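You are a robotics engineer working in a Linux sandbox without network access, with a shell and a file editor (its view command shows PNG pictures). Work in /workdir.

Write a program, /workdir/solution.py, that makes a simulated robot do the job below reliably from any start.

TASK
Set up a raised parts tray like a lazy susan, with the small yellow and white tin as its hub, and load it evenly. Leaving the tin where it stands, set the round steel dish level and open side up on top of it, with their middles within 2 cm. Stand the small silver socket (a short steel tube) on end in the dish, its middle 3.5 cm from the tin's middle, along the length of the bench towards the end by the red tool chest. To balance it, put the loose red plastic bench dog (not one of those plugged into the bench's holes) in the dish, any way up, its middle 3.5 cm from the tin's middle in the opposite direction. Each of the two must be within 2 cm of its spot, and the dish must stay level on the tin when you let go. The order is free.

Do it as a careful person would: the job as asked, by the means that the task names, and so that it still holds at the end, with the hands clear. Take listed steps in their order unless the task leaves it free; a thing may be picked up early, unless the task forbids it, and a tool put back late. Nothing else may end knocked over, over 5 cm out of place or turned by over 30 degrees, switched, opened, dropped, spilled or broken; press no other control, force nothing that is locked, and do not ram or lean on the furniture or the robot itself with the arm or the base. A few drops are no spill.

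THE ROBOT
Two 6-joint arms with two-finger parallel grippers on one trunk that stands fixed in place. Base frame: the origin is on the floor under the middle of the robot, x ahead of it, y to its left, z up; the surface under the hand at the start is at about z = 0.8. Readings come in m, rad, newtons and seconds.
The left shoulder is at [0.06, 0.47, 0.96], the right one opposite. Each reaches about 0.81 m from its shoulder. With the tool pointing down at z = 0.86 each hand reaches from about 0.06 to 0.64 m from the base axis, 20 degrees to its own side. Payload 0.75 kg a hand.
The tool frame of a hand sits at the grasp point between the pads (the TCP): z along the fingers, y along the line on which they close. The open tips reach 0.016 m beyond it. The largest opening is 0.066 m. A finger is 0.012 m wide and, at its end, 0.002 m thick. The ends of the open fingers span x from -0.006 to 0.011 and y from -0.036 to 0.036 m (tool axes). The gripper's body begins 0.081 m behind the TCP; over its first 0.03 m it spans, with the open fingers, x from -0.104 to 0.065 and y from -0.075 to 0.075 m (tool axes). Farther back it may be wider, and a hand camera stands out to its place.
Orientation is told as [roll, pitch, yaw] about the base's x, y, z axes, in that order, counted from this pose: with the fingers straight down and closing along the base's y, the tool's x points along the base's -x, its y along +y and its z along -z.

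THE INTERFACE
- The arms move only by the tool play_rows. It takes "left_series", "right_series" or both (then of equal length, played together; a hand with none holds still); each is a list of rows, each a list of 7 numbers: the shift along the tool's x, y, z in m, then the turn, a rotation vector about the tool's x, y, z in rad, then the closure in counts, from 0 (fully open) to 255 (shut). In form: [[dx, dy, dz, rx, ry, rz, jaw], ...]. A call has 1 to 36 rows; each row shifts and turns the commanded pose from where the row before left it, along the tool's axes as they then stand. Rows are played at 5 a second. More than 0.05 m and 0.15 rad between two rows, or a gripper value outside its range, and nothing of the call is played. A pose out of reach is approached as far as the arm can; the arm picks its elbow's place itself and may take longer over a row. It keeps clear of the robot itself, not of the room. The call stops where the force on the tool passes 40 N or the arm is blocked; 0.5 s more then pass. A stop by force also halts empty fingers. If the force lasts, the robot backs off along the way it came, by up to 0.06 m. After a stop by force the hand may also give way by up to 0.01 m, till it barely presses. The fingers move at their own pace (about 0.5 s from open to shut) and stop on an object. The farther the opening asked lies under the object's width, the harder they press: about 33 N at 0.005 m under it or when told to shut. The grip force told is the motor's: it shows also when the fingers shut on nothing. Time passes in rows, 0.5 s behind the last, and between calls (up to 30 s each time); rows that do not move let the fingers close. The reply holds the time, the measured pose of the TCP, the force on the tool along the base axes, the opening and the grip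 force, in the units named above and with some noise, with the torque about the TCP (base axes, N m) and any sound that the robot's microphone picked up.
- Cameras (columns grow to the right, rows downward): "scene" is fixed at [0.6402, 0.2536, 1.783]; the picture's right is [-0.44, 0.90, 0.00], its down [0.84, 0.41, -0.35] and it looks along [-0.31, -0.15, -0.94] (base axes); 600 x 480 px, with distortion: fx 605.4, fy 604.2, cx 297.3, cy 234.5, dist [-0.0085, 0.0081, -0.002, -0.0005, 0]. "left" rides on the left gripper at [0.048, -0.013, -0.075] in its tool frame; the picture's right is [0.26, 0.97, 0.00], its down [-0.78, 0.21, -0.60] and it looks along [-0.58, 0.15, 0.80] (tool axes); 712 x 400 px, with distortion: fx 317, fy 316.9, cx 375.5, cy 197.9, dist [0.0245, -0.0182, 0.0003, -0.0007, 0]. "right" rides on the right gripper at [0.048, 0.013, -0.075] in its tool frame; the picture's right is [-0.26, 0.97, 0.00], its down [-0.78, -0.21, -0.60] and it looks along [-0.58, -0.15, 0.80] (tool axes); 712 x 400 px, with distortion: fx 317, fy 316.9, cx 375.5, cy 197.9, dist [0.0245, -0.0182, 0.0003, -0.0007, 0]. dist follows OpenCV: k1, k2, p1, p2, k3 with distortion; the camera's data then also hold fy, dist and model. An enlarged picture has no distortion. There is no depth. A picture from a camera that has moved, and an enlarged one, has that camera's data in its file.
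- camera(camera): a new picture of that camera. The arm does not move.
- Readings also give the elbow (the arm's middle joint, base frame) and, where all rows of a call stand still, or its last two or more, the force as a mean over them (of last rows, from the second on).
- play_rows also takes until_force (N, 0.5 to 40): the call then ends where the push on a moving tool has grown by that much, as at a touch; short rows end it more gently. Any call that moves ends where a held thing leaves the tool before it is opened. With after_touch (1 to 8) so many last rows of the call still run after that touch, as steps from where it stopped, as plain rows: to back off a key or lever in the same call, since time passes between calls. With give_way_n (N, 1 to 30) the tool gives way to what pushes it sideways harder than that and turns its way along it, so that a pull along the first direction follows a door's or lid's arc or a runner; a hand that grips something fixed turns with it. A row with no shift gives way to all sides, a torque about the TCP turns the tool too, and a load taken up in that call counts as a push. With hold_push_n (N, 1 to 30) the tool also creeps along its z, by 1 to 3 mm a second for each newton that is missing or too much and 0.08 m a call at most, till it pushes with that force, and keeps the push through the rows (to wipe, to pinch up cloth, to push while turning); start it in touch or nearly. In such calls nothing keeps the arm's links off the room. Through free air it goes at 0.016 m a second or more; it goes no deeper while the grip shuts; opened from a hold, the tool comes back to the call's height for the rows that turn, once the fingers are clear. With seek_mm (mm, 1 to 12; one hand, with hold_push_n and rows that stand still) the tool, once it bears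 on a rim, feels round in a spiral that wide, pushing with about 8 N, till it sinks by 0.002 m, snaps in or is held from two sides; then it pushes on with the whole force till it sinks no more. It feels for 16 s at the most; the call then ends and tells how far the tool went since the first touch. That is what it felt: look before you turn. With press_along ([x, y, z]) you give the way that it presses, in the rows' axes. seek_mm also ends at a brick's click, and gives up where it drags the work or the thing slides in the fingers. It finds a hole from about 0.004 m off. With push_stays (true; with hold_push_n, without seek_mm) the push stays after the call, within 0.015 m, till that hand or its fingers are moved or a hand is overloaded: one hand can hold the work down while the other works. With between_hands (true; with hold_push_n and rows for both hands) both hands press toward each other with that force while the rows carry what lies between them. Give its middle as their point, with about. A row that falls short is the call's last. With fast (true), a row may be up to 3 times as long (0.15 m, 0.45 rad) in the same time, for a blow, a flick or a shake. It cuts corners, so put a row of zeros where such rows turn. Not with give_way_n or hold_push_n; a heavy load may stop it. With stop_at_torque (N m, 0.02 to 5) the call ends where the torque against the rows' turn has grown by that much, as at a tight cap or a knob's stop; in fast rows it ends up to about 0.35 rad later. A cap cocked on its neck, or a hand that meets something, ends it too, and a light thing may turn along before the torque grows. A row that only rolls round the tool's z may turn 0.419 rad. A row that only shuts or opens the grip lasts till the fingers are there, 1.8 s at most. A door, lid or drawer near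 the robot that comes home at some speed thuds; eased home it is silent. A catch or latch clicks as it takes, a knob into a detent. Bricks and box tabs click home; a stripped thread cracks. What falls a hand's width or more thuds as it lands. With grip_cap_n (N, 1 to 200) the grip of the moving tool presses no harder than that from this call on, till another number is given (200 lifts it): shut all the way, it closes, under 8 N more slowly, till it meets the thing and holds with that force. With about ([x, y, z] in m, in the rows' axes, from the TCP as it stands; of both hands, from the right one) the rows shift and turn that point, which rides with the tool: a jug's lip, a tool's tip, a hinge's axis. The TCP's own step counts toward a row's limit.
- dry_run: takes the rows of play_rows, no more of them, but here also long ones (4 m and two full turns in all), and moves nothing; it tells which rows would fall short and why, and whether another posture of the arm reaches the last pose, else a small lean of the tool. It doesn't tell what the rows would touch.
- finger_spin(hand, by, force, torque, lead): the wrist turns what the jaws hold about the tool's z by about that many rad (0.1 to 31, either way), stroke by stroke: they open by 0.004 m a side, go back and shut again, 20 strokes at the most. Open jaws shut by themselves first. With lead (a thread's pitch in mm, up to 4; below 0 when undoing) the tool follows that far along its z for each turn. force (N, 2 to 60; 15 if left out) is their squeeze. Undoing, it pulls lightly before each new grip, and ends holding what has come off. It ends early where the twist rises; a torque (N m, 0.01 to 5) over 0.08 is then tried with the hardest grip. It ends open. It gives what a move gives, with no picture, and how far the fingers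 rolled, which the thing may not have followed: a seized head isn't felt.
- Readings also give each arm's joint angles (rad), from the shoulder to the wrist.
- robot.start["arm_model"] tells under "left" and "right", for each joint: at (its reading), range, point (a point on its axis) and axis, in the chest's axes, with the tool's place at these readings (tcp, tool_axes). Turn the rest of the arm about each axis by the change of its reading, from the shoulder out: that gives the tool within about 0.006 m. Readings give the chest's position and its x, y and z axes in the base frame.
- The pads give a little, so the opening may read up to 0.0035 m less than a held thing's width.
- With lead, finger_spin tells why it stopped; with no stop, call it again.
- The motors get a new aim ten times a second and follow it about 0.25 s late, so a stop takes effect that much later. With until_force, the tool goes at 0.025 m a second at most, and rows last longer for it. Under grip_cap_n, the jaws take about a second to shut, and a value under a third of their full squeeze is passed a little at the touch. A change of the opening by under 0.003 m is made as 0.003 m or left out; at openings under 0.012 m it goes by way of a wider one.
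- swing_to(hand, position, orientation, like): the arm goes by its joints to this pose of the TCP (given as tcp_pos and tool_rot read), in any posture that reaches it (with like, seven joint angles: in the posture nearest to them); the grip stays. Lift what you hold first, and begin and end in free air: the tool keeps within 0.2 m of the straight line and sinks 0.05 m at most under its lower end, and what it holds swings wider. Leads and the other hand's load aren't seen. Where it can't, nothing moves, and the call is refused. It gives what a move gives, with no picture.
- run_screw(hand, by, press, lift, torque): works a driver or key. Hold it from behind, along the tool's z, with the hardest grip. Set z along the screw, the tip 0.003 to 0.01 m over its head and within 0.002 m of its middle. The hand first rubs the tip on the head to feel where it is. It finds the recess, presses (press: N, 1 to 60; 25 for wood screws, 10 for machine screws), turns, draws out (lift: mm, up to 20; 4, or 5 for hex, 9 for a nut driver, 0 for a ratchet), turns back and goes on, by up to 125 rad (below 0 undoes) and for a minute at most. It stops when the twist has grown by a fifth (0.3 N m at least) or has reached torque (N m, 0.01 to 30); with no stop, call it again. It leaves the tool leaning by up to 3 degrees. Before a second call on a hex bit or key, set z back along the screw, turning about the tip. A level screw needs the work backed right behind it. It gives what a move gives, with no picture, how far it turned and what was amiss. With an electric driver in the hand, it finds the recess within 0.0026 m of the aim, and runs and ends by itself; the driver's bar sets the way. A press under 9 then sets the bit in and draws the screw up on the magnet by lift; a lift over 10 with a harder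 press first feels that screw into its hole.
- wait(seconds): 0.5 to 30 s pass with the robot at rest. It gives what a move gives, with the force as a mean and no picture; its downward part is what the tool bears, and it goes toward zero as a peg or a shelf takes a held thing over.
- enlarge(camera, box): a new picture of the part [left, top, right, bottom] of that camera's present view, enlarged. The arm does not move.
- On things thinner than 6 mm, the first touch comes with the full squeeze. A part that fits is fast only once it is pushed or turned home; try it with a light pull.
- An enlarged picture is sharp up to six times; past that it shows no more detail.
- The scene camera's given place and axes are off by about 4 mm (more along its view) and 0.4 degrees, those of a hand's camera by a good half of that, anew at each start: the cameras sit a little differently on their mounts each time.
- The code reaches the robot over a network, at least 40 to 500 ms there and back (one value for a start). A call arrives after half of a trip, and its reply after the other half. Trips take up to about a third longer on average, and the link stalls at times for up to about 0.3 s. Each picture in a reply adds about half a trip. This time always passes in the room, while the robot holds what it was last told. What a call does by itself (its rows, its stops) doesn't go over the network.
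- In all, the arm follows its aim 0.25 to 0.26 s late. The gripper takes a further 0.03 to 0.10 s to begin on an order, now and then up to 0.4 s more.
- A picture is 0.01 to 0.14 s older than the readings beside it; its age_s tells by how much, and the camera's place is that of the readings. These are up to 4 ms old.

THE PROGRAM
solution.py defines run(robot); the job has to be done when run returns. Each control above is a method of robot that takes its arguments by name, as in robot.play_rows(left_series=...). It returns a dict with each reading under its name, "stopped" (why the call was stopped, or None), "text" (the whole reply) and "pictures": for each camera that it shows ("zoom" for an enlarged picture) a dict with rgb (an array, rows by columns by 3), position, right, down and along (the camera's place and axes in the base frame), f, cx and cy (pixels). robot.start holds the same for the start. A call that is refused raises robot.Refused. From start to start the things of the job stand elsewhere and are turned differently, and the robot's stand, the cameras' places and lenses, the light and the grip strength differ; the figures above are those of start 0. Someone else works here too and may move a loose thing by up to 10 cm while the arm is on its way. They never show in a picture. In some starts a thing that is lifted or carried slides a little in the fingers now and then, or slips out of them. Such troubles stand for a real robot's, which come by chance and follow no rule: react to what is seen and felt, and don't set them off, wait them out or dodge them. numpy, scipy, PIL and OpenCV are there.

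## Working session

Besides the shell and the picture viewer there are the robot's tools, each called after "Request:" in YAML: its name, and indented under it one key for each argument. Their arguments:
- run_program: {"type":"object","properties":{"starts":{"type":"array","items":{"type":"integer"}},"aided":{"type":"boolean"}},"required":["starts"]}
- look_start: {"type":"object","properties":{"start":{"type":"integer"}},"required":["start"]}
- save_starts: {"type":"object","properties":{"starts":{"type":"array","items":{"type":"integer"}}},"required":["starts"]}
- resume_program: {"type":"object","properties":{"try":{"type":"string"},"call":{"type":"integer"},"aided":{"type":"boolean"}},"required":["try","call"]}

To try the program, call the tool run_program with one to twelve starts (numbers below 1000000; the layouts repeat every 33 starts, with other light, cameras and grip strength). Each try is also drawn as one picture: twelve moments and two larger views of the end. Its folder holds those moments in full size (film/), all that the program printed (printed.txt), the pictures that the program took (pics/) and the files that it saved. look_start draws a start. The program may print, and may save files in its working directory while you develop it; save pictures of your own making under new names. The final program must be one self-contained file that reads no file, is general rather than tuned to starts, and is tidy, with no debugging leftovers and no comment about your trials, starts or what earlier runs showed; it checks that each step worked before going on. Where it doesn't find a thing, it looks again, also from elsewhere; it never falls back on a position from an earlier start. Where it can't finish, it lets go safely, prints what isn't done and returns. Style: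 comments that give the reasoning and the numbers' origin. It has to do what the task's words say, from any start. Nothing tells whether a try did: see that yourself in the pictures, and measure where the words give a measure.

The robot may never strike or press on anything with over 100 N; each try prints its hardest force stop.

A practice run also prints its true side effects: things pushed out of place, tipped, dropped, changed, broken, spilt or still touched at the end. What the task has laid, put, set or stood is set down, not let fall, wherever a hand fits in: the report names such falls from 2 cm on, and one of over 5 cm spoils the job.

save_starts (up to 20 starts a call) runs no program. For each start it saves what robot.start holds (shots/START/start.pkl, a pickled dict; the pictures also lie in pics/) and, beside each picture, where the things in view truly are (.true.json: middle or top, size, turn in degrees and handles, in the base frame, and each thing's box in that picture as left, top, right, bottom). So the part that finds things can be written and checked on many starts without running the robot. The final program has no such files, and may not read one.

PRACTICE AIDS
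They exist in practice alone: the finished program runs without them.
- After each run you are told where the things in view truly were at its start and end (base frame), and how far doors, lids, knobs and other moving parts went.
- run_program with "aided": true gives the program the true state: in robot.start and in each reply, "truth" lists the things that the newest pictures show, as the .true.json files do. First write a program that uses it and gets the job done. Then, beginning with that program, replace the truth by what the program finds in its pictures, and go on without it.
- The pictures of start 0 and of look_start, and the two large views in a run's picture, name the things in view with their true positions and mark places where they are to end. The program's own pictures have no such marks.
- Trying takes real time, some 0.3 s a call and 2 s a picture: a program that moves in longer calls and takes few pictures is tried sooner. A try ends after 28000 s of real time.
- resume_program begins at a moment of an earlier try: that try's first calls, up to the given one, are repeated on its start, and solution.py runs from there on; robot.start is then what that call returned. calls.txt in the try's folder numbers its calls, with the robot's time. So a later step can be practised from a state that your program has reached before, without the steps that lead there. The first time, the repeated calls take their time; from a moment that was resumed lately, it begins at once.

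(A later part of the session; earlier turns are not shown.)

```bash
cd /workdir && ls -la . src dev runs | head -100 && wc -l src/*.py && cat src/1_geometry.py
```

```text
.:
total 40
drwxr-xr-x  9 agent agent 4096 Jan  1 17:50 .
drwxr-xr-x 22 root  root  4096 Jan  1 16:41 ..
drwxr-xr-x  3 agent agent 4096 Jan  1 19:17 dev
drwxr-xr-x  2 agent agent 4096 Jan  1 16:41 pics
drwxr-xr-x 28 agent agent 4096 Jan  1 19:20 runs
drwxr-xr-x 22 agent agent 4096 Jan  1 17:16 shots
-rw-r--r--  1 agent agent   70 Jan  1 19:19 solution.py
drwxr-xr-x  2 agent agent 4096 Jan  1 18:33 src
drwxr-xr-x  3 agent agent 4096 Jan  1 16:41 start0
drwxr-xr-x  2 agent agent 4096 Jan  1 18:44 view

dev:
total 168
drwxr-xr-x 3 agent agent  4096 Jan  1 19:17 .
drwxr-xr-x 9 agent agent  4096 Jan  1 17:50 ..
drwxr-xr-x 2 agent agent  4096 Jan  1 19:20 __pycache__
-rw-r--r-- 1 agent agent  3988 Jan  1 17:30 base.py
-rwxr-xr-x 1 agent agent   195 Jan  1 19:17 brief.sh
-rw-r--r-- 1 agent agent   335 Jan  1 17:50 build.py
-rw-r--r-- 1 agent agent  1091 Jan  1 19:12 crop.py
-rw-r--r-- 1 agent agent  1306 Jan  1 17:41 fric.py
-rw-r--r-- 1 agent agent  6508 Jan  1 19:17 harness.py
-rw-r--r-- 1 agent agent   617 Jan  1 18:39 idn.py
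-rw-r--r-- 1 agent agent   512 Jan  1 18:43 idn2.py
-rw-r--r-- 1 agent agent   931 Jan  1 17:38 kin.py
-rw-r--r-- 1 agent agent  1527 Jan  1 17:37 reg0.py
-rw-r--r-- 1 agent agent  3916 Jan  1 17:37 reg1.py
-rw-r--r-- 1 agent agent   990 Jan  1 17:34 sheet.py
-rw-r--r-- 1 agent agent  2116 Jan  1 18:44 show.py
-rw-r--r-- 1 agent agent 69835 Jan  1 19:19 sol.py
-rw-r--r-- 1 agent agent   763 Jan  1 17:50 t_coarse.py
-rw-r--r-- 1 agent agent  1407 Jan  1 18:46 t_hold.py
-rw-r--r-- 1 agent agent   564 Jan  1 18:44 t_mask.py
-rw-r--r-- 1 agent agent  1669 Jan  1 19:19 t_plan.py
-rw-r--r-- 1 agent agent  1302 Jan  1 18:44 t_prof.py
-rw-r--r-- 1 agent agent  1115 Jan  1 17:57 t_reg.py
-rw-r--r-- 1 agent agent  2123 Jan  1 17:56 tips.py

runs:
total 112
drwxr-xr-x 28 agent agent 4096 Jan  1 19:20 .
drwxr-xr-x  9 agent agent 4096 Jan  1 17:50 ..
drwxr-xr-x  4 agent agent 4096 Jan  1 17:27 002_start0
drwxr-xr-x  4 agent agent 4096 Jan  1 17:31 003_start0
drwxr-xr-x  4 agent agent 4096 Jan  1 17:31 003_start13
drwxr-xr-x  4 agent agent 4096 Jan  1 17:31 003_start17
drwxr-xr-x  4 agent agent 4096 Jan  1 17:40 004_start1
drwxr-xr-x  4 agent agent 4096 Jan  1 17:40 004_start2
drwxr-xr-x  4 agent agent 4096 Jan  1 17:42 005_start2
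drwxr-xr-x  4 agent agent 4096 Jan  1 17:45 006_start17
drwxr-xr-x  4 agent agent 4096 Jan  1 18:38 007_start2
drwxr-xr-x  4 agent agent 4096 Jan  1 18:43 008_start11
drwxr-xr-x  4 agent agent 4096 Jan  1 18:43 008_start2
drwxr-xr-x  4 agent agent 4096 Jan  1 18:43 008_start5
drwxr-xr-x  4 agent agent 4096 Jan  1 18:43 008_start8
drwxr-xr-x  4 agent agent 4096 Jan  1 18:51 009_start2
drwxr-xr-x  4 agent agent 4096 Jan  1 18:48 009_start3
drwxr-xr-x  4 agent agent 4096 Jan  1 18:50 009_start5
drwxr-xr-x  4 agent agent 4096 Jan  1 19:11 010_start3
drwxr-xr-x  4 agent agent 4096 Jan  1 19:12 010_start5
drwxr-xr-x  4 agent agent 4096 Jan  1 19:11 010_start7
drwxr-xr-x  4 agent agent 4096 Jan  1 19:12 010_start9
drwxr-xr-x  4 agent agent 4096 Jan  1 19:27 011_start0
drwxr-xr-x  4 agent agent 4096 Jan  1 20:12 011_start1
drwxr-xr-x  4 agent agent 4096 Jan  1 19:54 011_start17
drwxr-xr-x  4 agent agent 4096 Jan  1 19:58 011_start3
drwxr-xr-x  4 agent agent 4096 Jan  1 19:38 011_start5
drwxr-xr-x  4 agent agent 4096 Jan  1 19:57 011_start7

src:
total 88
drwxr-xr-x 2 agent agent  4096 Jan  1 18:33 .
drwxr-xr-x 9 agent agent  4096 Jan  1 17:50 ..
-rw-r--r-- 1 agent agent 11351 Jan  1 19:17 1_geometry.py
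-rw-r--r-- 1 agent agent 21298 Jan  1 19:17 2_vision.py
-rw-r--r-- 1 agent agent 10700 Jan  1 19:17 3_arm.py
-rw-r--r-- 1 agent agent  9084 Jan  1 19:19 4_plan.py
-rw-r--r-- 1 agent agent 17394 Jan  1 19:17 5_job.py
  268 src/1_geometry.py
  387 src/2_vision.py
  196 src/3_arm.py
  178 src/4_plan.py
  342 src/5_job.py
 1371 total
"""Set the steel dish on the tin, then load it with the bench dog and the socket.

The program works in rounds: survey the bench, pick the next thing that is not
at its spot, plan a grasp and a set-down that are in reach and clear of
everything else, and carry them out. Every round begins with a new survey, so a
thing that was moved, has slipped or stands badly is simply dealt with again.

The arms' readings are off by several degrees and millimetres. The wood of the
bench top corrects them: the scene camera maps its grain, and each picture of a
hand camera is matched to that map. All places below are in the map's frame,
which is the base frame as the scene camera gives it. Units are m and rad.
"""
import copy
import functools
from dataclasses import dataclass, field, replace

import cv2
import numpy as np
from scipy.optimize import approx_fprime, least_squares
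from scipy.spatial.transform import Rotation

BENCH = 0.80                         # height of the bench top
UP = np.array([0.0, 0.0, 1.0])
FINGERS_DOWN = np.diag([-1.0, 1.0, -1.0])    # the tool's axes at roll = pitch = yaw = 0

# The task's measures.
SPOT_RADIUS = 0.035
TOLERANCE = 0.02

# Sizes of the things, measured in close-up pictures.
TIN_RADIUS, TIN_HEIGHT = 0.037, 0.072
STICKER_RADIUS, STICKER_HEIGHT = 0.011, 0.069     # the yellow dot on the tin's lid
DISH_RADIUS, DISH_HEIGHT = 0.075, 0.042
FLOOR_RADIUS, FLOOR_HEIGHT = 0.063, 0.014         # the dish's floor lies on a thick foot
BEAD, SHEET = 0.0018, 0.002                       # the radius of its rolled rim; its wall's thickness
WALL_SLOPE = np.arctan2(DISH_RADIUS - BEAD - FLOOR_RADIUS, DISH_HEIGHT - FLOOR_HEIGHT)
SOCKET_RADIUS, SOCKET_HEIGHT, BORE_RADIUS = 0.009, 0.028, 0.0069
HEAD = np.array([0.044, 0.027, 0.016])            # the dog is this block on a round peg
PEG_RADIUS, DOG_HEIGHT = 0.0095, 0.041
HEAD_MIDDLE = UP * (DOG_HEIGHT - HEAD[2]) / 2

# The gripper, from the robot's description.
WIDEST = 0.066
PINCH = np.array([0.003, 0, 0.011])  # the fingers toe in, so they hold here, 5 mm behind their tips
PLAY = 0.024                         # the fingers open this much wider than the thing
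WRIST = 0.2                          # from the wrist's middle to the TCP (arm model)


class Setback(Exception):
    """A step did not work out; the next round starts again from a survey."""


def turn(vector):
    """Rotation matrices of rotation vectors."""
    return Rotation.from_rotvec(vector).as_matrix()


def turn_vector(matrix):
    return Rotation.from_matrix(matrix).as_rotvec()


def unit(vector):
    return vector / (np.linalg.norm(vector, axis=-1, keepdims=True) + 1e-12)


def apart(a, b):
    """Horizontal distance."""
    return np.linalg.norm((np.asarray(a) - b)[..., :2], axis=-1)


def ramp(value, low, high):
    return np.clip((value - low) / (high - low), 0, 1)


def blur(image, sigma):
    return cv2.GaussianBlur(image, (0, 0), sigma)


def attitude(yaw, tilt=0.0, roll=0.0):
    """Tool axes: fingers down, tilted forward about the closing line, rolled sideways, yawed."""
    return turn(yaw * UP) @ turn([roll, 0, 0]) @ turn([0, -tilt, 0]) @ FINGERS_DOWN


@dataclass
class Pose:
    """A place, and three axes as the columns of a matrix."""
    place: np.ndarray
    axes: np.ndarray = field(default_factory=lambda: np.eye(3))

    def to_world(self, points):
        return self.place + np.asarray(points) @ self.axes.T

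    def to_local(self, points):
        return (np.asarray(points) - self.place) @ self.axes

    def carry(self, local):
        """Where a pose given in this frame lies in the world."""
        return replace(local, place=self.to_world(local.place), axes=self.axes @ local.axes)

    def relative(self, pose):
        """A world pose as seen from this frame."""
        return replace(pose, place=self.to_local(pose.place), axes=self.axes.T @ pose.axes)

    def inverse(self):
        return Pose(-self.place @ self.axes, self.axes.T)

    def shifted(self, shift):
        return replace(self, place=self.place + shift)

    def backed(self, distance):
        return self.shifted(-distance * self.axes[:, 2])

    def angle_to(self, other):
        return np.linalg.norm(turn_vector(self.axes.T @ other.axes))


def stacked(poses):
    return np.array([pose.place for pose in poses]), np.array([pose.axes for pose in poses])


def placed(points, places, axes):
    """Local points at each of many poses."""
    return places[:, None] + points @ axes.transpose(0, 2, 1)


def ring(radius, height, count=24):
    """A closed circle about the z axis, anticlockwise from above."""
    angle = np.linspace(0, 2 * np.pi, count + 1)
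    return np.stack([radius * np.cos(angle), radius * np.sin(angle), np.full(count + 1, height)], -1)


def block(half_x, half_y, low, high):
    return np.array([[x, y, z] for x in (-half_x, half_x) for y in (-half_y, half_y) for z in (low, high)])


def rod(radius, low, high, count=12):
    return np.vstack([ring(radius, low, count), ring(radius, high, count)])


# Each thing as convex parts about its middle, with its own z along its axis.
# The dog's head has rounded corners, hence two blocks that each fall short by 2 mm.
PARTS = {
    "tin": [rod(TIN_RADIUS, -TIN_HEIGHT / 2, TIN_HEIGHT / 2)],
    "dish": [np.vstack([ring(DISH_RADIUS, DISH_HEIGHT / 2), ring(FLOOR_RADIUS, -DISH_HEIGHT / 2)])],
    "socket": [rod(SOCKET_RADIUS, -SOCKET_HEIGHT / 2, SOCKET_HEIGHT / 2)],
    "dog": [np.vstack([block(HEAD[0] / 2 - x, HEAD[1] / 2 - y, DOG_HEIGHT / 2 - HEAD[2], DOG_HEIGHT / 2)
                       for x, y in ((0, 0.002), (0.002, 0))]),
            rod(PEG_RADIUS, -DOG_HEIGHT / 2, DOG_HEIGHT / 2 - HEAD[2])],
}

# How each thing can rest, as a turn from upright. The dog: on its peg, on its head, on a
# long side, on a short side, or leaning on a short side's edge and the peg's end.
RESTS = {
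    "tin": [[0, 0, 0]],
    "dish": [[0, 0, 0]],
    "socket": [[0, 0, 0], [np.pi / 2, 0, 0]],
    "dog": [[0, 0, 0], [np.pi, 0, 0], [np.pi / 2, 0, 0], [0, np.pi / 2, 0],
            [0, np.pi / 2 - np.arctan2(HEAD[0] / 2 - PEG_RADIUS, DOG_HEIGHT - HEAD[2]), 0]],
}


FITS = {"dish": (0.25, 0.45), "tin": (0.3, 0.45), "socket": (0.6, 0.75), "socket in the dish": (0.4, 0.5), "dog": (0.6, 0.75)}


def rod_distance(points, radius, low, high):
    radial = np.hypot(points[..., 0], points[..., 1]) - radius
    axial = np.abs(points[..., 2] - (low + high) / 2) - (high - low) / 2
    return np.hypot(np.maximum(radial, 0), np.maximum(axial, 0)) + np.minimum(np.maximum(radial, axial), 0)


@dataclass
class Thing(Pose):
    """One of the four things at a pose (of its middle), and how well a picture bore that out."""
    name: str = ""
    fit: float = 0.0

    @classmethod
    def resting(cls, name, where, support, rest=(0, 0, 0), yaw=0.0):
        return cls(np.array([where[0], where[1], 0.0]), turn(yaw * UP) @ turn(rest), name).set_on(support)

    def set_on(self, support):
        return self.shifted(UP * (support - self.foot))

    @property
    def points(self):
        return self.to_world(np.vstack(PARTS[self.name]))

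    @property
    def foot(self):
        return self.points[:, 2].min()

    @property
    def top(self):
        return self.points[:, 2].max()

    @property
    def lean(self):
        """Angle between the thing's axis and the vertical, either way up."""
        return np.arccos(min(1.0, abs(self.axes[2, 2])))

    @property
    def certainty(self):
        """The fit on a scale from 0, the best that false finds reach, to 1, the least for a plain view."""
        low, high = FITS["socket in the dish" if self.name == "socket" and self.foot > BENCH + 0.005 else self.name]
        return (self.fit - low) / (high - low)

    def distance(self, points):
        """From the thing's surface to each point; below zero inside."""
        local = self.to_local(points)
        if self.name == "tin":
            return rod_distance(local, TIN_RADIUS, -TIN_HEIGHT / 2, TIN_HEIGHT / 2)
        if self.name == "socket":
            return rod_distance(local, SOCKET_RADIUS, -SOCKET_HEIGHT / 2, SOCKET_HEIGHT / 2)
        if self.name == "dog":
            over = np.abs(local - HEAD_MIDDLE) - HEAD / 2
            head = np.linalg.norm(np.maximum(over, 0), axis=-1) + np.minimum(over.max(-1), 0)
            return np.minimum(head, rod_distance(local, PEG_RADIUS, -DOG_HEIGHT / 2, HEAD_MIDDLE[2]))
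        # The dish: its foot, and its wall as a thin cone from the floor's edge to the rim.
        floor = FLOOR_HEIGHT - DISH_HEIGHT / 2
        wall = np.array([DISH_RADIUS - BEAD - FLOOR_RADIUS, DISH_HEIGHT - FLOOR_HEIGHT])
        section = np.stack([np.hypot(local[..., 0], local[..., 1]) - FLOOR_RADIUS, local[..., 2] - floor], -1)
        nearest = np.clip(section @ wall / (wall @ wall), 0, 1)[..., None] * wall
        return np.minimum(np.linalg.norm(section - nearest, axis=-1) - 0.001,
                          rod_distance(local, FLOOR_RADIUS, -DISH_HEIGHT / 2, floor))


# A finger's sections, measured in side views: place along the tool's z, half width,
# and how far its inner and outer faces lie beyond half the opening.
FINGER = np.array([[0.016, 0.005, 0.000, 0.002], [0.008, 0.008, 0.000, 0.005], [0.000, 0.010, 0.001, 0.009],
                   [-0.010, 0.013, 0.002, 0.013], [-0.020, 0.016, 0.002, 0.017], [-0.030, 0.019, 0.003, 0.022],
                   [-0.042, 0.026, 0.004, 0.025], [-0.055, 0.029, 0.005, 0.025]])


def finger_points(opening, side):
    return np.array([[PINCH[0] + x * half, side * (opening / 2 + face), z] for z, half, inner, outer in FINGER
                     for x in (-1, 0, 1) for face in (inner, outer)])


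def fingertip_outline(opening, side):
    """A fingertip's silhouette as its own hand's camera sees it (fitted to that camera's pictures)."""
    corners = np.array([[12.2, 15.1, -8.4], [8.2, 0.4, 16.0], [-1.9, 0.3, 16.0], [-10.9, 2.9, -8.4]]) / 1000
    line = np.vstack([np.linspace(a, b, 16, endpoint=False) for a, b in zip(corners, corners[1:])])
    return (line + [0, opening / 2, 0]) * [1, side, 1]


def sheet_points(xs, ys, z):
    return np.array([[x, y, z] for x in xs for y in ys])


# The faces of the hand's body that look towards the fingertips, from the same side views.
BODY = np.vstack([
    sheet_points((-0.02, 0, 0.02), np.linspace(-0.078, 0.078, 11), -0.067),       # finger rail
    sheet_points((-0.038, 0.032), np.linspace(-0.078, 0.078, 7), -0.088),         # its back plate
    sheet_points((0.04, 0.054, 0.065), (-0.024, -0.008, 0.008, 0.024), -0.072),   # camera
    sheet_points((-0.117, -0.1), (-0.027, 0, 0.027), -0.097),                     # bracket opposite it
    sheet_points((-0.08, -0.06), (-0.027, 0, 0.027), -0.108),
    ring(0.04, -0.14, 8), ring(0.045, -WRIST, 8)])                                # wrist


def hand_points(opening):
    return np.vstack([finger_points(opening, 1), finger_points(opening, -1), BODY])


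def finger_hulls(opening, side):
    """Two convex bodies that cover a finger in its own hand's pictures: its blade and its holder."""
    blade = [[PINCH[0] + x * half, inner, z] for z, half, inner, _ in FINGER for x in (-1, 1)] + [[0.0165, 0.031, -0.035]]
    holder = [[x, y, z] for x in (-0.03, 0.022) for y in (0.008, 0.036) for z in (-0.04, -0.06)]
    return [(np.array(part) + [0, opening / 2, 0]) * [1, side, 1] for part in (blade, holder)]
```

```bash
cd /workdir && cat src/2_vision.py
```

```text
class View:
    """A picture, the pose of its camera (right, down, along), and maps made from it."""

    def __init__(self, picture):
        self.rgb = np.asarray(picture["rgb"], np.float32)
        self.height, self.width = self.rgb.shape[:2]
        u, _, vt = np.linalg.svd(np.array([picture[k] for k in ("right", "down", "along")], float).T)
        self.pose = Pose(np.array(picture["position"], float), u @ vt)
        self.focal = np.array([picture["f"], picture.get("fy", picture["f"])], float)
        self.centre = np.array([picture["cx"], picture["cy"]], float)
        self.dist = np.array(picture.get("dist", np.zeros(5)), float)
        self.clear = np.ones((self.height, self.width), np.float32)     # 0 where a finger is in the way
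        self._edges = {}

        # Colour ratios hold in sun and shade alike. Warmth is 0.5 to 0.8 for wood, the dog
        # and the sticker, and near 0 for steel. Hue is under 0.25 for the dog's red,
        # 0.45 to 0.7 for wood and about 0.8 for the sticker's yellow.
        r, g, b = cv2.split(blur(self.rgb, 1.0))
        warmth = (r - b) / (r + 6)
        hue = (g - b) / (np.maximum(r - b, 0) + 3)
        self.grey = ramp(warmth, 0.42, 0.2)
        self.red = ramp(warmth, 0.25, 0.4) * ramp(hue, 0.38, 0.24)
        self.redness = (r - g) / (r + g + 12)
        self.yellow = ramp(warmth, 0.15, 0.3) * ramp(hue, 0.5, 0.65)
        self.wood = (1 - self.grey) * (1 - self.red)

    def seen_from(self, pose):
        other = copy.copy(self)
        other.pose = pose
        return other

    def project(self, points):
        local = self.pose.to_local(points)
        depth = np.maximum(local[..., 2], 1e-3)
        x, y = local[..., 0] / depth, local[..., 1] / depth
        if self.dist.any():
            k1, k2, p1, p2, k3 = self.dist
            r2 = np.minimum(x * x + y * y, 2.5)      # the lens model only holds inside the picture
            gain = 1 + r2 * (k1 + r2 * (k2 + r2 * k3))
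            x, y = (x * gain + 2 * p1 * x * y + p2 * (r2 + 2 * x * x),
                    y * gain + p1 * (r2 + 2 * y * y) + 2 * p2 * x * y)
        return np.stack([x, y], -1) * self.focal + self.centre

    def on_level(self, pixels, height):
        """Where the rays through these pixels meet a level plane."""
        pixels = np.asarray(pixels, float)
        flat = cv2.undistortPoints(((pixels - self.centre) / self.focal).reshape(-1, 1, 2), np.eye(3), self.dist)
        rays = np.concatenate([flat.reshape(pixels.shape), np.ones(pixels.shape[:-1] + (1,))], -1) @ self.pose.axes.T
        return self.pose.place + rays * (height - self.pose.place[2]) / np.minimum(rays[..., 2:], -1e-3)

    def pixels_per_metre(self, place):
        return self.focal[0] / max(self.pose.to_local(place)[2], 0.03)

    def sample(self, image, points):
        """The image's values at a 2-D array of world points; 0 outside the picture."""
        pixels = np.clip(self.project(points), -9, 9999).astype(np.float32)
        return cv2.remap(image, pixels[..., 0], pixels[..., 1], cv2.INTER_LINEAR)

    def shows(self, points):
        """The share of these points that are in the picture and not behind a finger."""
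        return float(self.sample(self.clear, np.reshape(points, (1, -1, 3))).mean())

    def hide(self, points):
        """Mark a convex body that stands in front of everything else."""
        hull = cv2.convexHull(np.clip(self.project(points), -5000, 5000).astype(np.int32))
        cv2.fillConvexPoly(self.clear, hull, 0)
        cv2.polylines(self.clear, [hull], True, 0, 5)

    def edges(self, sigma):
        """Per pixel: the colour gradient's strength and direction, and the gradient of greyness."""
        sigma = float(2 ** (np.round(2 * np.log2(np.clip(sigma, 1, 8))) / 2))
        if sigma not in self._edges:
            def slopes(image):
                return [cv2.Sobel(image, cv2.CV_32F, *d, scale=sigma / 8) for d in ((1, 0), (0, 1))]
            gx, gy = slopes(blur(np.log(blur(self.rgb, 0.7) + 10), sigma))
            xx, xy, yy = (gx * gx).mean(2), (gx * gy).mean(2), (gy * gy).mean(2)
            # A step of 12 % in brightness has a slope of 0.05 and counts half: wood grain and
            # noise stay below that, and no single glint outweighs the rest of an outline.
            strength = np.sqrt(xx + yy) + 1e-6
            weight = 1 / (strength * (strength + 0.05))
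            maps = [(xx - yy) * weight, 2 * xy * weight, *slopes(blur(self.grey, sigma))]
            self._edges[sigma] = np.dstack(maps).reshape(-1, 4)
        return self._edges[sigma]

    def support(self, lines, sigma):
        """How well the picture bears out polylines (trials x points x 3), each from about 0 to 1.

        Returns the match with edges of any kind, and that with a step from steel on the
        line's left to wood on its right. Hidden parts count neither for nor against.
        """
        pixels = self.project(lines)
        along = unit(np.diff(pixels, axis=-2))
        x, y = np.moveaxis(np.rint((pixels[:, 1:] + pixels[:, :-1]) / 2), -1, 0)
        inside = (x >= 0) & (x < self.width) & (y >= 0) & (y < self.height)
        index = np.where(inside, y * self.width + x, 0).astype(np.intp)
        seen = self.clear.ravel()[index] * inside
        maps = self.edges(sigma)[index]
        nx, ny = along[..., 1], -along[..., 0]
        edge = maps[..., 0] * (nx * nx - ny * ny) + maps[..., 1] * 2 * nx * ny
        step = (maps[..., 2] * nx + maps[..., 3] * ny) / 0.35       # slope of a full, slightly soft step
        count = 0.85 * seen.sum(-1) + 0.15 * seen.shape[-1]
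        return (edge * seen).sum(-1) / count, (step * seen).sum(-1) / count


def rate_dish(view, places, axes, sigma):
    """Three rings: both edges of the rolled rim, and the wall's lower edge, seen from inside or outside."""
    spokes = ring(1, 0, 90)
    eye = np.einsum("nij,ni->nj", axes, view.pose.place - places)
    # All in the dish's section, as (radius, height over its middle).
    bead = np.array([DISH_RADIUS - BEAD, DISH_HEIGHT / 2 - BEAD])
    sight = unit(np.stack(np.broadcast_arrays(eye @ spokes.T, eye[:, 2:]), -1) - bead)
    outside = (sight @ [np.cos(WALL_SLOPE), -np.sin(WALL_SLOPE)] > 0)[..., None]
    across = BEAD * sight[..., ::-1] * [1, -1]
    corner = np.array([FLOOR_RADIUS, FLOOR_HEIGHT - DISH_HEIGHT / 2])
    (outline, step), (inner, _), (middle, _) = (
        view.support(placed(section[..., :1] * spokes + section[..., 1:] * UP, places, axes), sigma)
        for section in (np.where(outside, corner + [SHEET, -SHEET], bead + across), bead - across,
                        np.where(outside, bead + across, corner)))
    return 0.3 * outline + 0.3 * step + 0.15 * inner + 0.25 * middle


def rate_tin(view, places, axes, sigma):
    rim, step = view.support(placed(ring(TIN_RADIUS - 0.0003, TIN_HEIGHT / 2 - 0.001, 60), places, axes), sigma)
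    dot, hole = view.support(placed(ring(STICKER_RADIUS, STICKER_HEIGHT - TIN_HEIGHT / 2), places, axes), sigma)
    return 0.3 * rim + 0.25 * step + 0.2 * dot - 0.25 * hole


def rate_tin_foot(view, places, axes, sigma):
    """What shows of the tin under the dish: the near half of its foot, and 15 mm of each side."""
    side = unit(np.cross(UP, view.pose.place - places))
    arc = np.roll(ring(TIN_RADIUS, -TIN_HEIGHT / 2, 60)[:-1], 14, 0)[:29]
    rise = np.outer(np.linspace(0.003, 0.015, 5), UP)
    outline = np.vstack([arc[0] + rise[::-1], arc, arc[-1] + rise])
    frame = np.stack([np.cross(side, UP), side, np.broadcast_to(UP, side.shape)], -1)
    return view.support(placed(outline, places, frame), sigma)[0]


def rate_socket(view, places, axes, sigma):
    """The outline of a tube: both rings of the end that faces the camera, two sides, the far end's arc."""
    eye = view.pose.place - places
    facing = np.sum(unit(eye) * axes[:, :, 2], -1)
    axis = axes[:, :, 2] * np.where(facing < 0, -1, 1)[:, None]
    side = unit(np.cross(axis, eye))
    frame = np.stack([np.cross(side, axis), side, axis], -1)
    near, far = ring(SOCKET_RADIUS, SOCKET_HEIGHT / 2), ring(SOCKET_RADIUS, -SOCKET_HEIGHT / 2)
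    outline = np.vstack([near[6:18], np.linspace(near[18], far[18], 8, endpoint=False), far[18:24], far[:6],
                         np.linspace(far[6], near[6], 9)])
    edge, step = view.support(placed(outline, places, frame), sigma)
    end, _ = view.support(placed(near, places, frame), sigma)
    bore, _ = view.support(placed(ring(BORE_RADIUS, SOCKET_HEIGHT / 2), places, frame), sigma)
    share = 0.5 * ramp(np.abs(facing), 0.1, 0.5)        # seen from the side, the end shows no rings
    return (1 - share) * edge + share * (end + bore) / 2 + 0.3 * step


def rate_dog(view, places, axes, sigma):
    """The silhouette's overlap with red (intersection over union), and the drop in redness along its edge.

    The edge tells the dog from its own mirror image in the dish, which is red too, but blurred.
    """
    scale = min(1.0, 2.0 / sigma)
    size = int(view.pixels_per_metre(places[0]) * 0.09 * scale) + 1
    corner = view.project(places[0]) - size / 2 / scale
    window = np.array([[scale, 0, -corner[0] * scale], [0, scale, -corner[1] * scale]])
    clear, red, redness = (cv2.warpAffine(image, window, (size, size)) for image in (view.clear, view.red, view.redness))
    # Summed over an area, a field's divergence is its flow through that area's edge.
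    slope = np.array(np.gradient(blur(redness, 1.2)))
    flow = -slope * clear / (np.hypot(*slope) + 0.02)
    maps = cv2.merge([red * clear, clear, np.gradient(flow[0], axis=0) + np.gradient(flow[1], axis=1)])
    parts = [((view.project(placed(part, places, axes)) - corner) * scale * 16).astype(np.int32)
             for part in PARTS["dog"]]
    rates, red_area = [], maps[..., 0].sum()
    for outlines in zip(*parts):
        mask = np.zeros((size, size), np.uint8)
        for outline in outlines:
            cv2.fillConvexPoly(mask, cv2.convexHull(outline), 1, shift=4)
        common, area, edge = np.array(cv2.mean(maps, mask)[:3]) * cv2.countNonZero(mask)
        rates.append(0.6 * common / (area + red_area - common + 1) + 0.6 * edge / (4 * np.sqrt(area + 1)))
    return np.array(rates)


RATE = {"dish": rate_dish, "tin": rate_tin, "socket": rate_socket, "dog": rate_dog}


def search(rate, spread, rounds, count):
    """Maximise rate(trials, fineness) around zero by the cross-entropy method.

    The fineness runs from 0 to 1 over the rounds, so that a coarse look leads into a sharp one.
    """
    random = np.random.default_rng(0)
    free = np.flatnonzero(spread)
    best, shape = np.zeros(len(spread)), np.eye(len(free))
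    for fineness in np.minimum(1, np.linspace(0, 1.4, rounds)):
        steps = random.multivariate_normal(np.zeros(len(free)), shape, count)
        steps[0] = 0
        trials = np.tile(best, (count, 1))
        trials[:, free] += steps * spread[free]
        rates = rate(trials, fineness)
        order = np.argsort(-rates)
        best = trials[order[0]]
        elite = steps[order[:count // 8]] - steps[order[0]]
        shape = 0.8 * elite.T @ elite / len(elite) + 0.08 * shape
    return best, float(rates[order[0]])


def refine(thing, views, shift, twist=(0, 0, 0), pivot=None, rounds=9, rate=None):
    """Fit a thing to pictures. shift and twist: how far it may be off along and about the pivot's axes."""
    pivot, rate = pivot or Pose(thing.place), rate or RATE[thing.name]

    def poses(trials):
        turns = turn(trials[:, 3:] @ pivot.axes.T)
        return pivot.to_world(trials[:, :3]) + turns @ (thing.place - pivot.place), turns @ thing.axes

    def mean_rate(trials, fineness):
        coarse = np.clip(max(shift) / 3, 0.0008, 0.003 if thing.name != "socket" else 0.0012)
        detail = coarse ** (1 - fineness) * 0.0004 ** fineness
        return np.mean([rate(view, *poses(trials), detail * view.pixels_per_metre(thing.place)) for view in views], 0)

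    best, fit = search(mean_rate, np.array([*shift, *twist], float), rounds, 100 if thing.name == "dog" else 400)
    places, axes = poses(best[None])
    return replace(thing, place=places[0], axes=axes[0], fit=fit)


def fit_resting(name, views, near, support, doubt):
    """The best of a thing's ways to rest on a level support, within about doubt of the sight line to near."""
    pixel = views[0].project(near)
    tries = []
    for rest in RESTS[name]:
        round_about_vertical = name != "dog" and not any(rest)
        yaws = [0.0] if round_about_vertical else np.arange(12) * np.pi / 6
        guesses = [Thing.resting(name, near, support, rest, yaw) for yaw in yaws]
        place = views[0].on_level(pixel, guesses[0].place[2])
        twist = (0, 0, 0 if round_about_vertical else 0.25)
        if len(guesses) > 1:
            rates = RATE[name](views[0], np.tile(place, (len(yaws), 1)), np.array([g.axes for g in guesses]),
                               0.0012 * views[0].pixels_per_metre(place))
            guesses = [guesses[i] for i in np.argsort(-rates)[:2]] if name == "dog" else guesses[:6]
        tries += [refine(replace(guess, place=place), views, (doubt, doubt, 0), twist) for guess in guesses]
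    return max(tries, key=lambda thing: thing.fit)


# Where things are looked for: the part of the bench that an arm can reach, in 2 mm cells.
CELL = 0.002
SEARCH_X, SEARCH_Y = np.arange(0.2, 0.76, CELL), np.arange(-0.76, 0.76, CELL)


def level_grid(xs, ys, height):
    return np.dstack([*np.meshgrid(xs, ys, indexing="ij"), np.full((len(xs), len(ys)), height)])


def ring_mean(image, inner, outer):
    """The mean over a ring about each cell."""
    offsets = np.arange(-int(outer / CELL), int(outer / CELL) + 1) * CELL
    radius = np.hypot(*np.meshgrid(offsets, offsets))
    kernel = ((radius >= inner) & (radius <= outer)).astype(np.float32)
    return cv2.filter2D(image, -1, kernel / kernel.sum(), borderType=cv2.BORDER_CONSTANT)


def sightings(name, views, count):
    """The likeliest places of a thing in wide views, by its colour and size, best first."""
    height = BENCH + {"dish": DISH_HEIGHT, "tin": STICKER_HEIGHT, "socket": 0.018, "dog": 0.025}[name]
    grid = level_grid(SEARCH_X, SEARCH_Y, height)
    maps = sum(view.sample(cv2.merge([view.grey, view.red, view.yellow, np.ones_like(view.clear)]) * view.clear[..., None], grid)
               for view in views)
    grey, red, yellow, shown = cv2.split(maps / np.maximum(maps[..., 3:], 0.5))
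    wood = (shown - grey) * (1 - red)
    if name == "dish":
        likely = ring_mean(grey, 0, 0.07) * ring_mean(grey, 0.062, 0.072) * ring_mean(wood, 0.078, 0.088)
    elif name == "tin":
        likely = ring_mean(1 - grey, 0, 0.008) * ring_mean(grey, 0.015, 0.034) ** 2 * (ring_mean(yellow, 0, 0.008) + 0.2)
    elif name == "socket":
        likely = ring_mean(grey, 0, 0.008) * ring_mean(wood, 0.014, 0.022) ** 2
    else:
        likely = ring_mean(red, 0, 0.022) * (0.3 + ring_mean(1 - red, 0.035, 0.045)) * (0.5 + ring_mean(wood, 0.03, 0.05))
    return peaks(likely, grid, count, 0.025 if name == "socket" else 0.045)


def sockets_in(dish, view, count):
    """The likeliest places of the socket on the dish's floor, where only its outline tells it."""
    offsets = np.arange(-FLOOR_RADIUS, FLOOR_RADIUS, 0.0015)
    grid = level_grid(dish.place[0] + offsets, dish.place[1] + offsets, dish.foot + FLOOR_HEIGHT + 0.012).reshape(-1, 3)
    grid = grid[apart(grid, dish.place) < FLOOR_RADIUS - 0.005]
    turns = [np.eye(3)] + [turn(yaw * UP) @ turn(RESTS["socket"][1]) for yaw in np.arange(8) * np.pi / 8]
    likely = np.max([rate_socket(view, grid, np.tile(axes, (len(grid), 1, 1)), 0.001 * view.pixels_per_metre(dish.place))
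                     for axes in turns], 0)
    return peaks(likely, grid, count, 0.015)


def peaks(likely, grid, count, spacing):
    found = []
    while len(found) < count and likely.max() > 0.03:
        found.append(grid[np.unravel_index(likely.argmax(), likely.shape)])
        likely[apart(grid, found[-1]) < spacing] = 0
    return found


class GrainMap:
    """The bench top's grain and scratches as seen from straight above."""

    STEP = 0.0005                    # about one pixel of a hand camera over the bench
    CORNER = np.array([0.15, -0.9])
    SHAPE = (1600, 3600)
    PATCH = 24                       # half the side of a matched patch, in cells

    def __init__(self):
        self.grain = np.zeros(self.SHAPE, np.float32)
        self.known = np.zeros(self.SHAPE, bool)

    def flatten(self, view, low, high):
        """A view's grain between two corner cells, freed of the light; and where it is wood."""
        grid = level_grid(*(self.CORNER[k] + self.STEP * np.arange(low[k], high[k]) for k in (0, 1)), BENCH)
        wood = view.sample(view.wood * view.clear * (view.rgb[..., 0] > 14), grid)
        wood = cv2.erode((blur(wood, 1.5) > 0.5).astype(np.float32), np.ones((7, 7), np.uint8))
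        light = np.log(view.sample(view.rgb, grid) @ np.float32([0.3, 0.6, 0.1]) + 4)
        grain = (blur(light, 1) - blur(light * wood, 3) / (blur(wood, 3) + 1e-4)) * wood
        # Long streaks would match anywhere along the bench, so most of them is taken out.
        grain = (grain - 0.7 * cv2.GaussianBlur(grain, (0, 0), sigmaX=10, sigmaY=0.01)) * wood
        return grain / np.sqrt(blur(grain * grain, 5) / (blur(wood, 5) + 1e-3) + 1e-5), wood > 0, grid

    def cell(self, place):
        return np.clip(((np.asarray(place)[..., :2] - self.CORNER) / self.STEP).astype(int), 0, self.SHAPE)

    def is_wood(self, places):
        return self.known[tuple(np.moveaxis(self.cell(places), -1, 0))]

    def add(self, view):
        cells = self.cell(view.on_level([[x, y] for x in (0, view.width) for y in (0, view.height)], BENCH))
        low, high = cells.min(0), cells.max(0)
        if (high - low).min() > 20:
            grain, wood, _ = self.flatten(view, low, high)
            window = np.s_[low[0]:high[0], low[1]:high[1]]
            np.copyto(self.grain[window], grain, where=wood & ~self.known[window])
            self.known[window] |= wood

    def matches(self, view, reach):
        """Pairs of places: where the view puts a patch of wood, and where the map has it."""
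        ahead = view.pose.place + 0.12 * unit(view.pose.axes[:, 2] * [1, 1, 0])
        low = np.clip(self.cell(ahead) - 400, 0, np.array(self.SHAPE) - 800)
        grain, wood, grid = self.flatten(view, low, low + 800)
        half, wide = self.PATCH, self.PATCH + reach
        seen, mapped = [], []
        for i in range(half, 800 - half, half):
            for j in range(half, 800 - half, half):
                a, b = low + (i, j)
                patch = np.s_[i - half:i + half, j - half:j + half]
                if (wood[patch].mean() < 0.7 or not (wide <= a <= self.SHAPE[0] - wide and wide <= b <= self.SHAPE[1] - wide)
                        or self.known[a - half:a + half, b - half:b + half].mean() < 0.3):
                    continue
                match = cv2.matchTemplate(self.grain[a - wide:a + wide, b - wide:b + wide], grain[patch], cv2.TM_CCORR)
                _, peak, _, (x, y) = cv2.minMaxLoc(match)
                if 0 < x < 2 * reach and 0 < y < 2 * reach and peak > 0.2 * np.sum(grain[patch] ** 2):
                    # A parabola through the peak and its neighbours gives the fraction of a cell.
                    before, after = match[[y - 1, y], [x, x - 1]], match[[y + 1, y], [x, x + 1]]
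                    offset = np.array([y, x]) - reach + 0.5 * (before - after) / (before + after - 2 * peak - 1e-6)
                    seen.append(grid[i, j])
                    mapped.append(grid[i, j, :2] + offset * self.STEP)
        return np.reshape(seen, (-1, 3)), np.reshape(mapped, (-1, 2))

    def locate(self, view, trust):
        """The pose of a hand's camera that lines its picture up with the map, or None.

        trust: how far the view's own pose may be off (rad, m). It settles what a small patch of wood leaves open.
        """
        def pose_at(x):
            return Pose(view.pose.place + x[3:], turn(x[:3]) @ view.pose.axes)

        def misses(x, rays, mapped):
            pose = pose_at(x)
            rays = rays @ pose.axes.T
            return (pose.place + rays * (BENCH - pose.place[2]) / rays[:, 2:])[:, :2] - mapped

        def cost(x, rays, mapped):
            return np.r_[misses(x, rays, mapped).ravel() / self.STEP, x / np.repeat(trust, 3)]

        x = np.zeros(6)
        for reach in (int(2 * (trust[1] + 0.15 * trust[0]) / self.STEP) + 10, 12, 5):
            seen, mapped = self.matches(view.seen_from(pose_at(x)), reach)
            if len(seen) >= 12 and reach > 12:
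                _, agree = cv2.estimateAffine2D(np.float32(seen[:, :2]), np.float32(mapped),
                                                ransacReprojThreshold=0.002, maxIters=5000)
                seen, mapped = seen[agree.ravel() > 0], mapped[agree.ravel() > 0]
            if len(seen) < 8:
                return None
            rays = pose_at(x).to_local(seen)
            x = least_squares(cost, x, args=(rays, mapped), loss="cauchy").x
        # By chance about one patch in ten would land this near; a true match has nearly all of them.
        good = np.linalg.norm(misses(x, rays, mapped), axis=1) < 0.0006
        return pose_at(x) if good.sum() >= 20 and good.mean() > 0.6 else None
```

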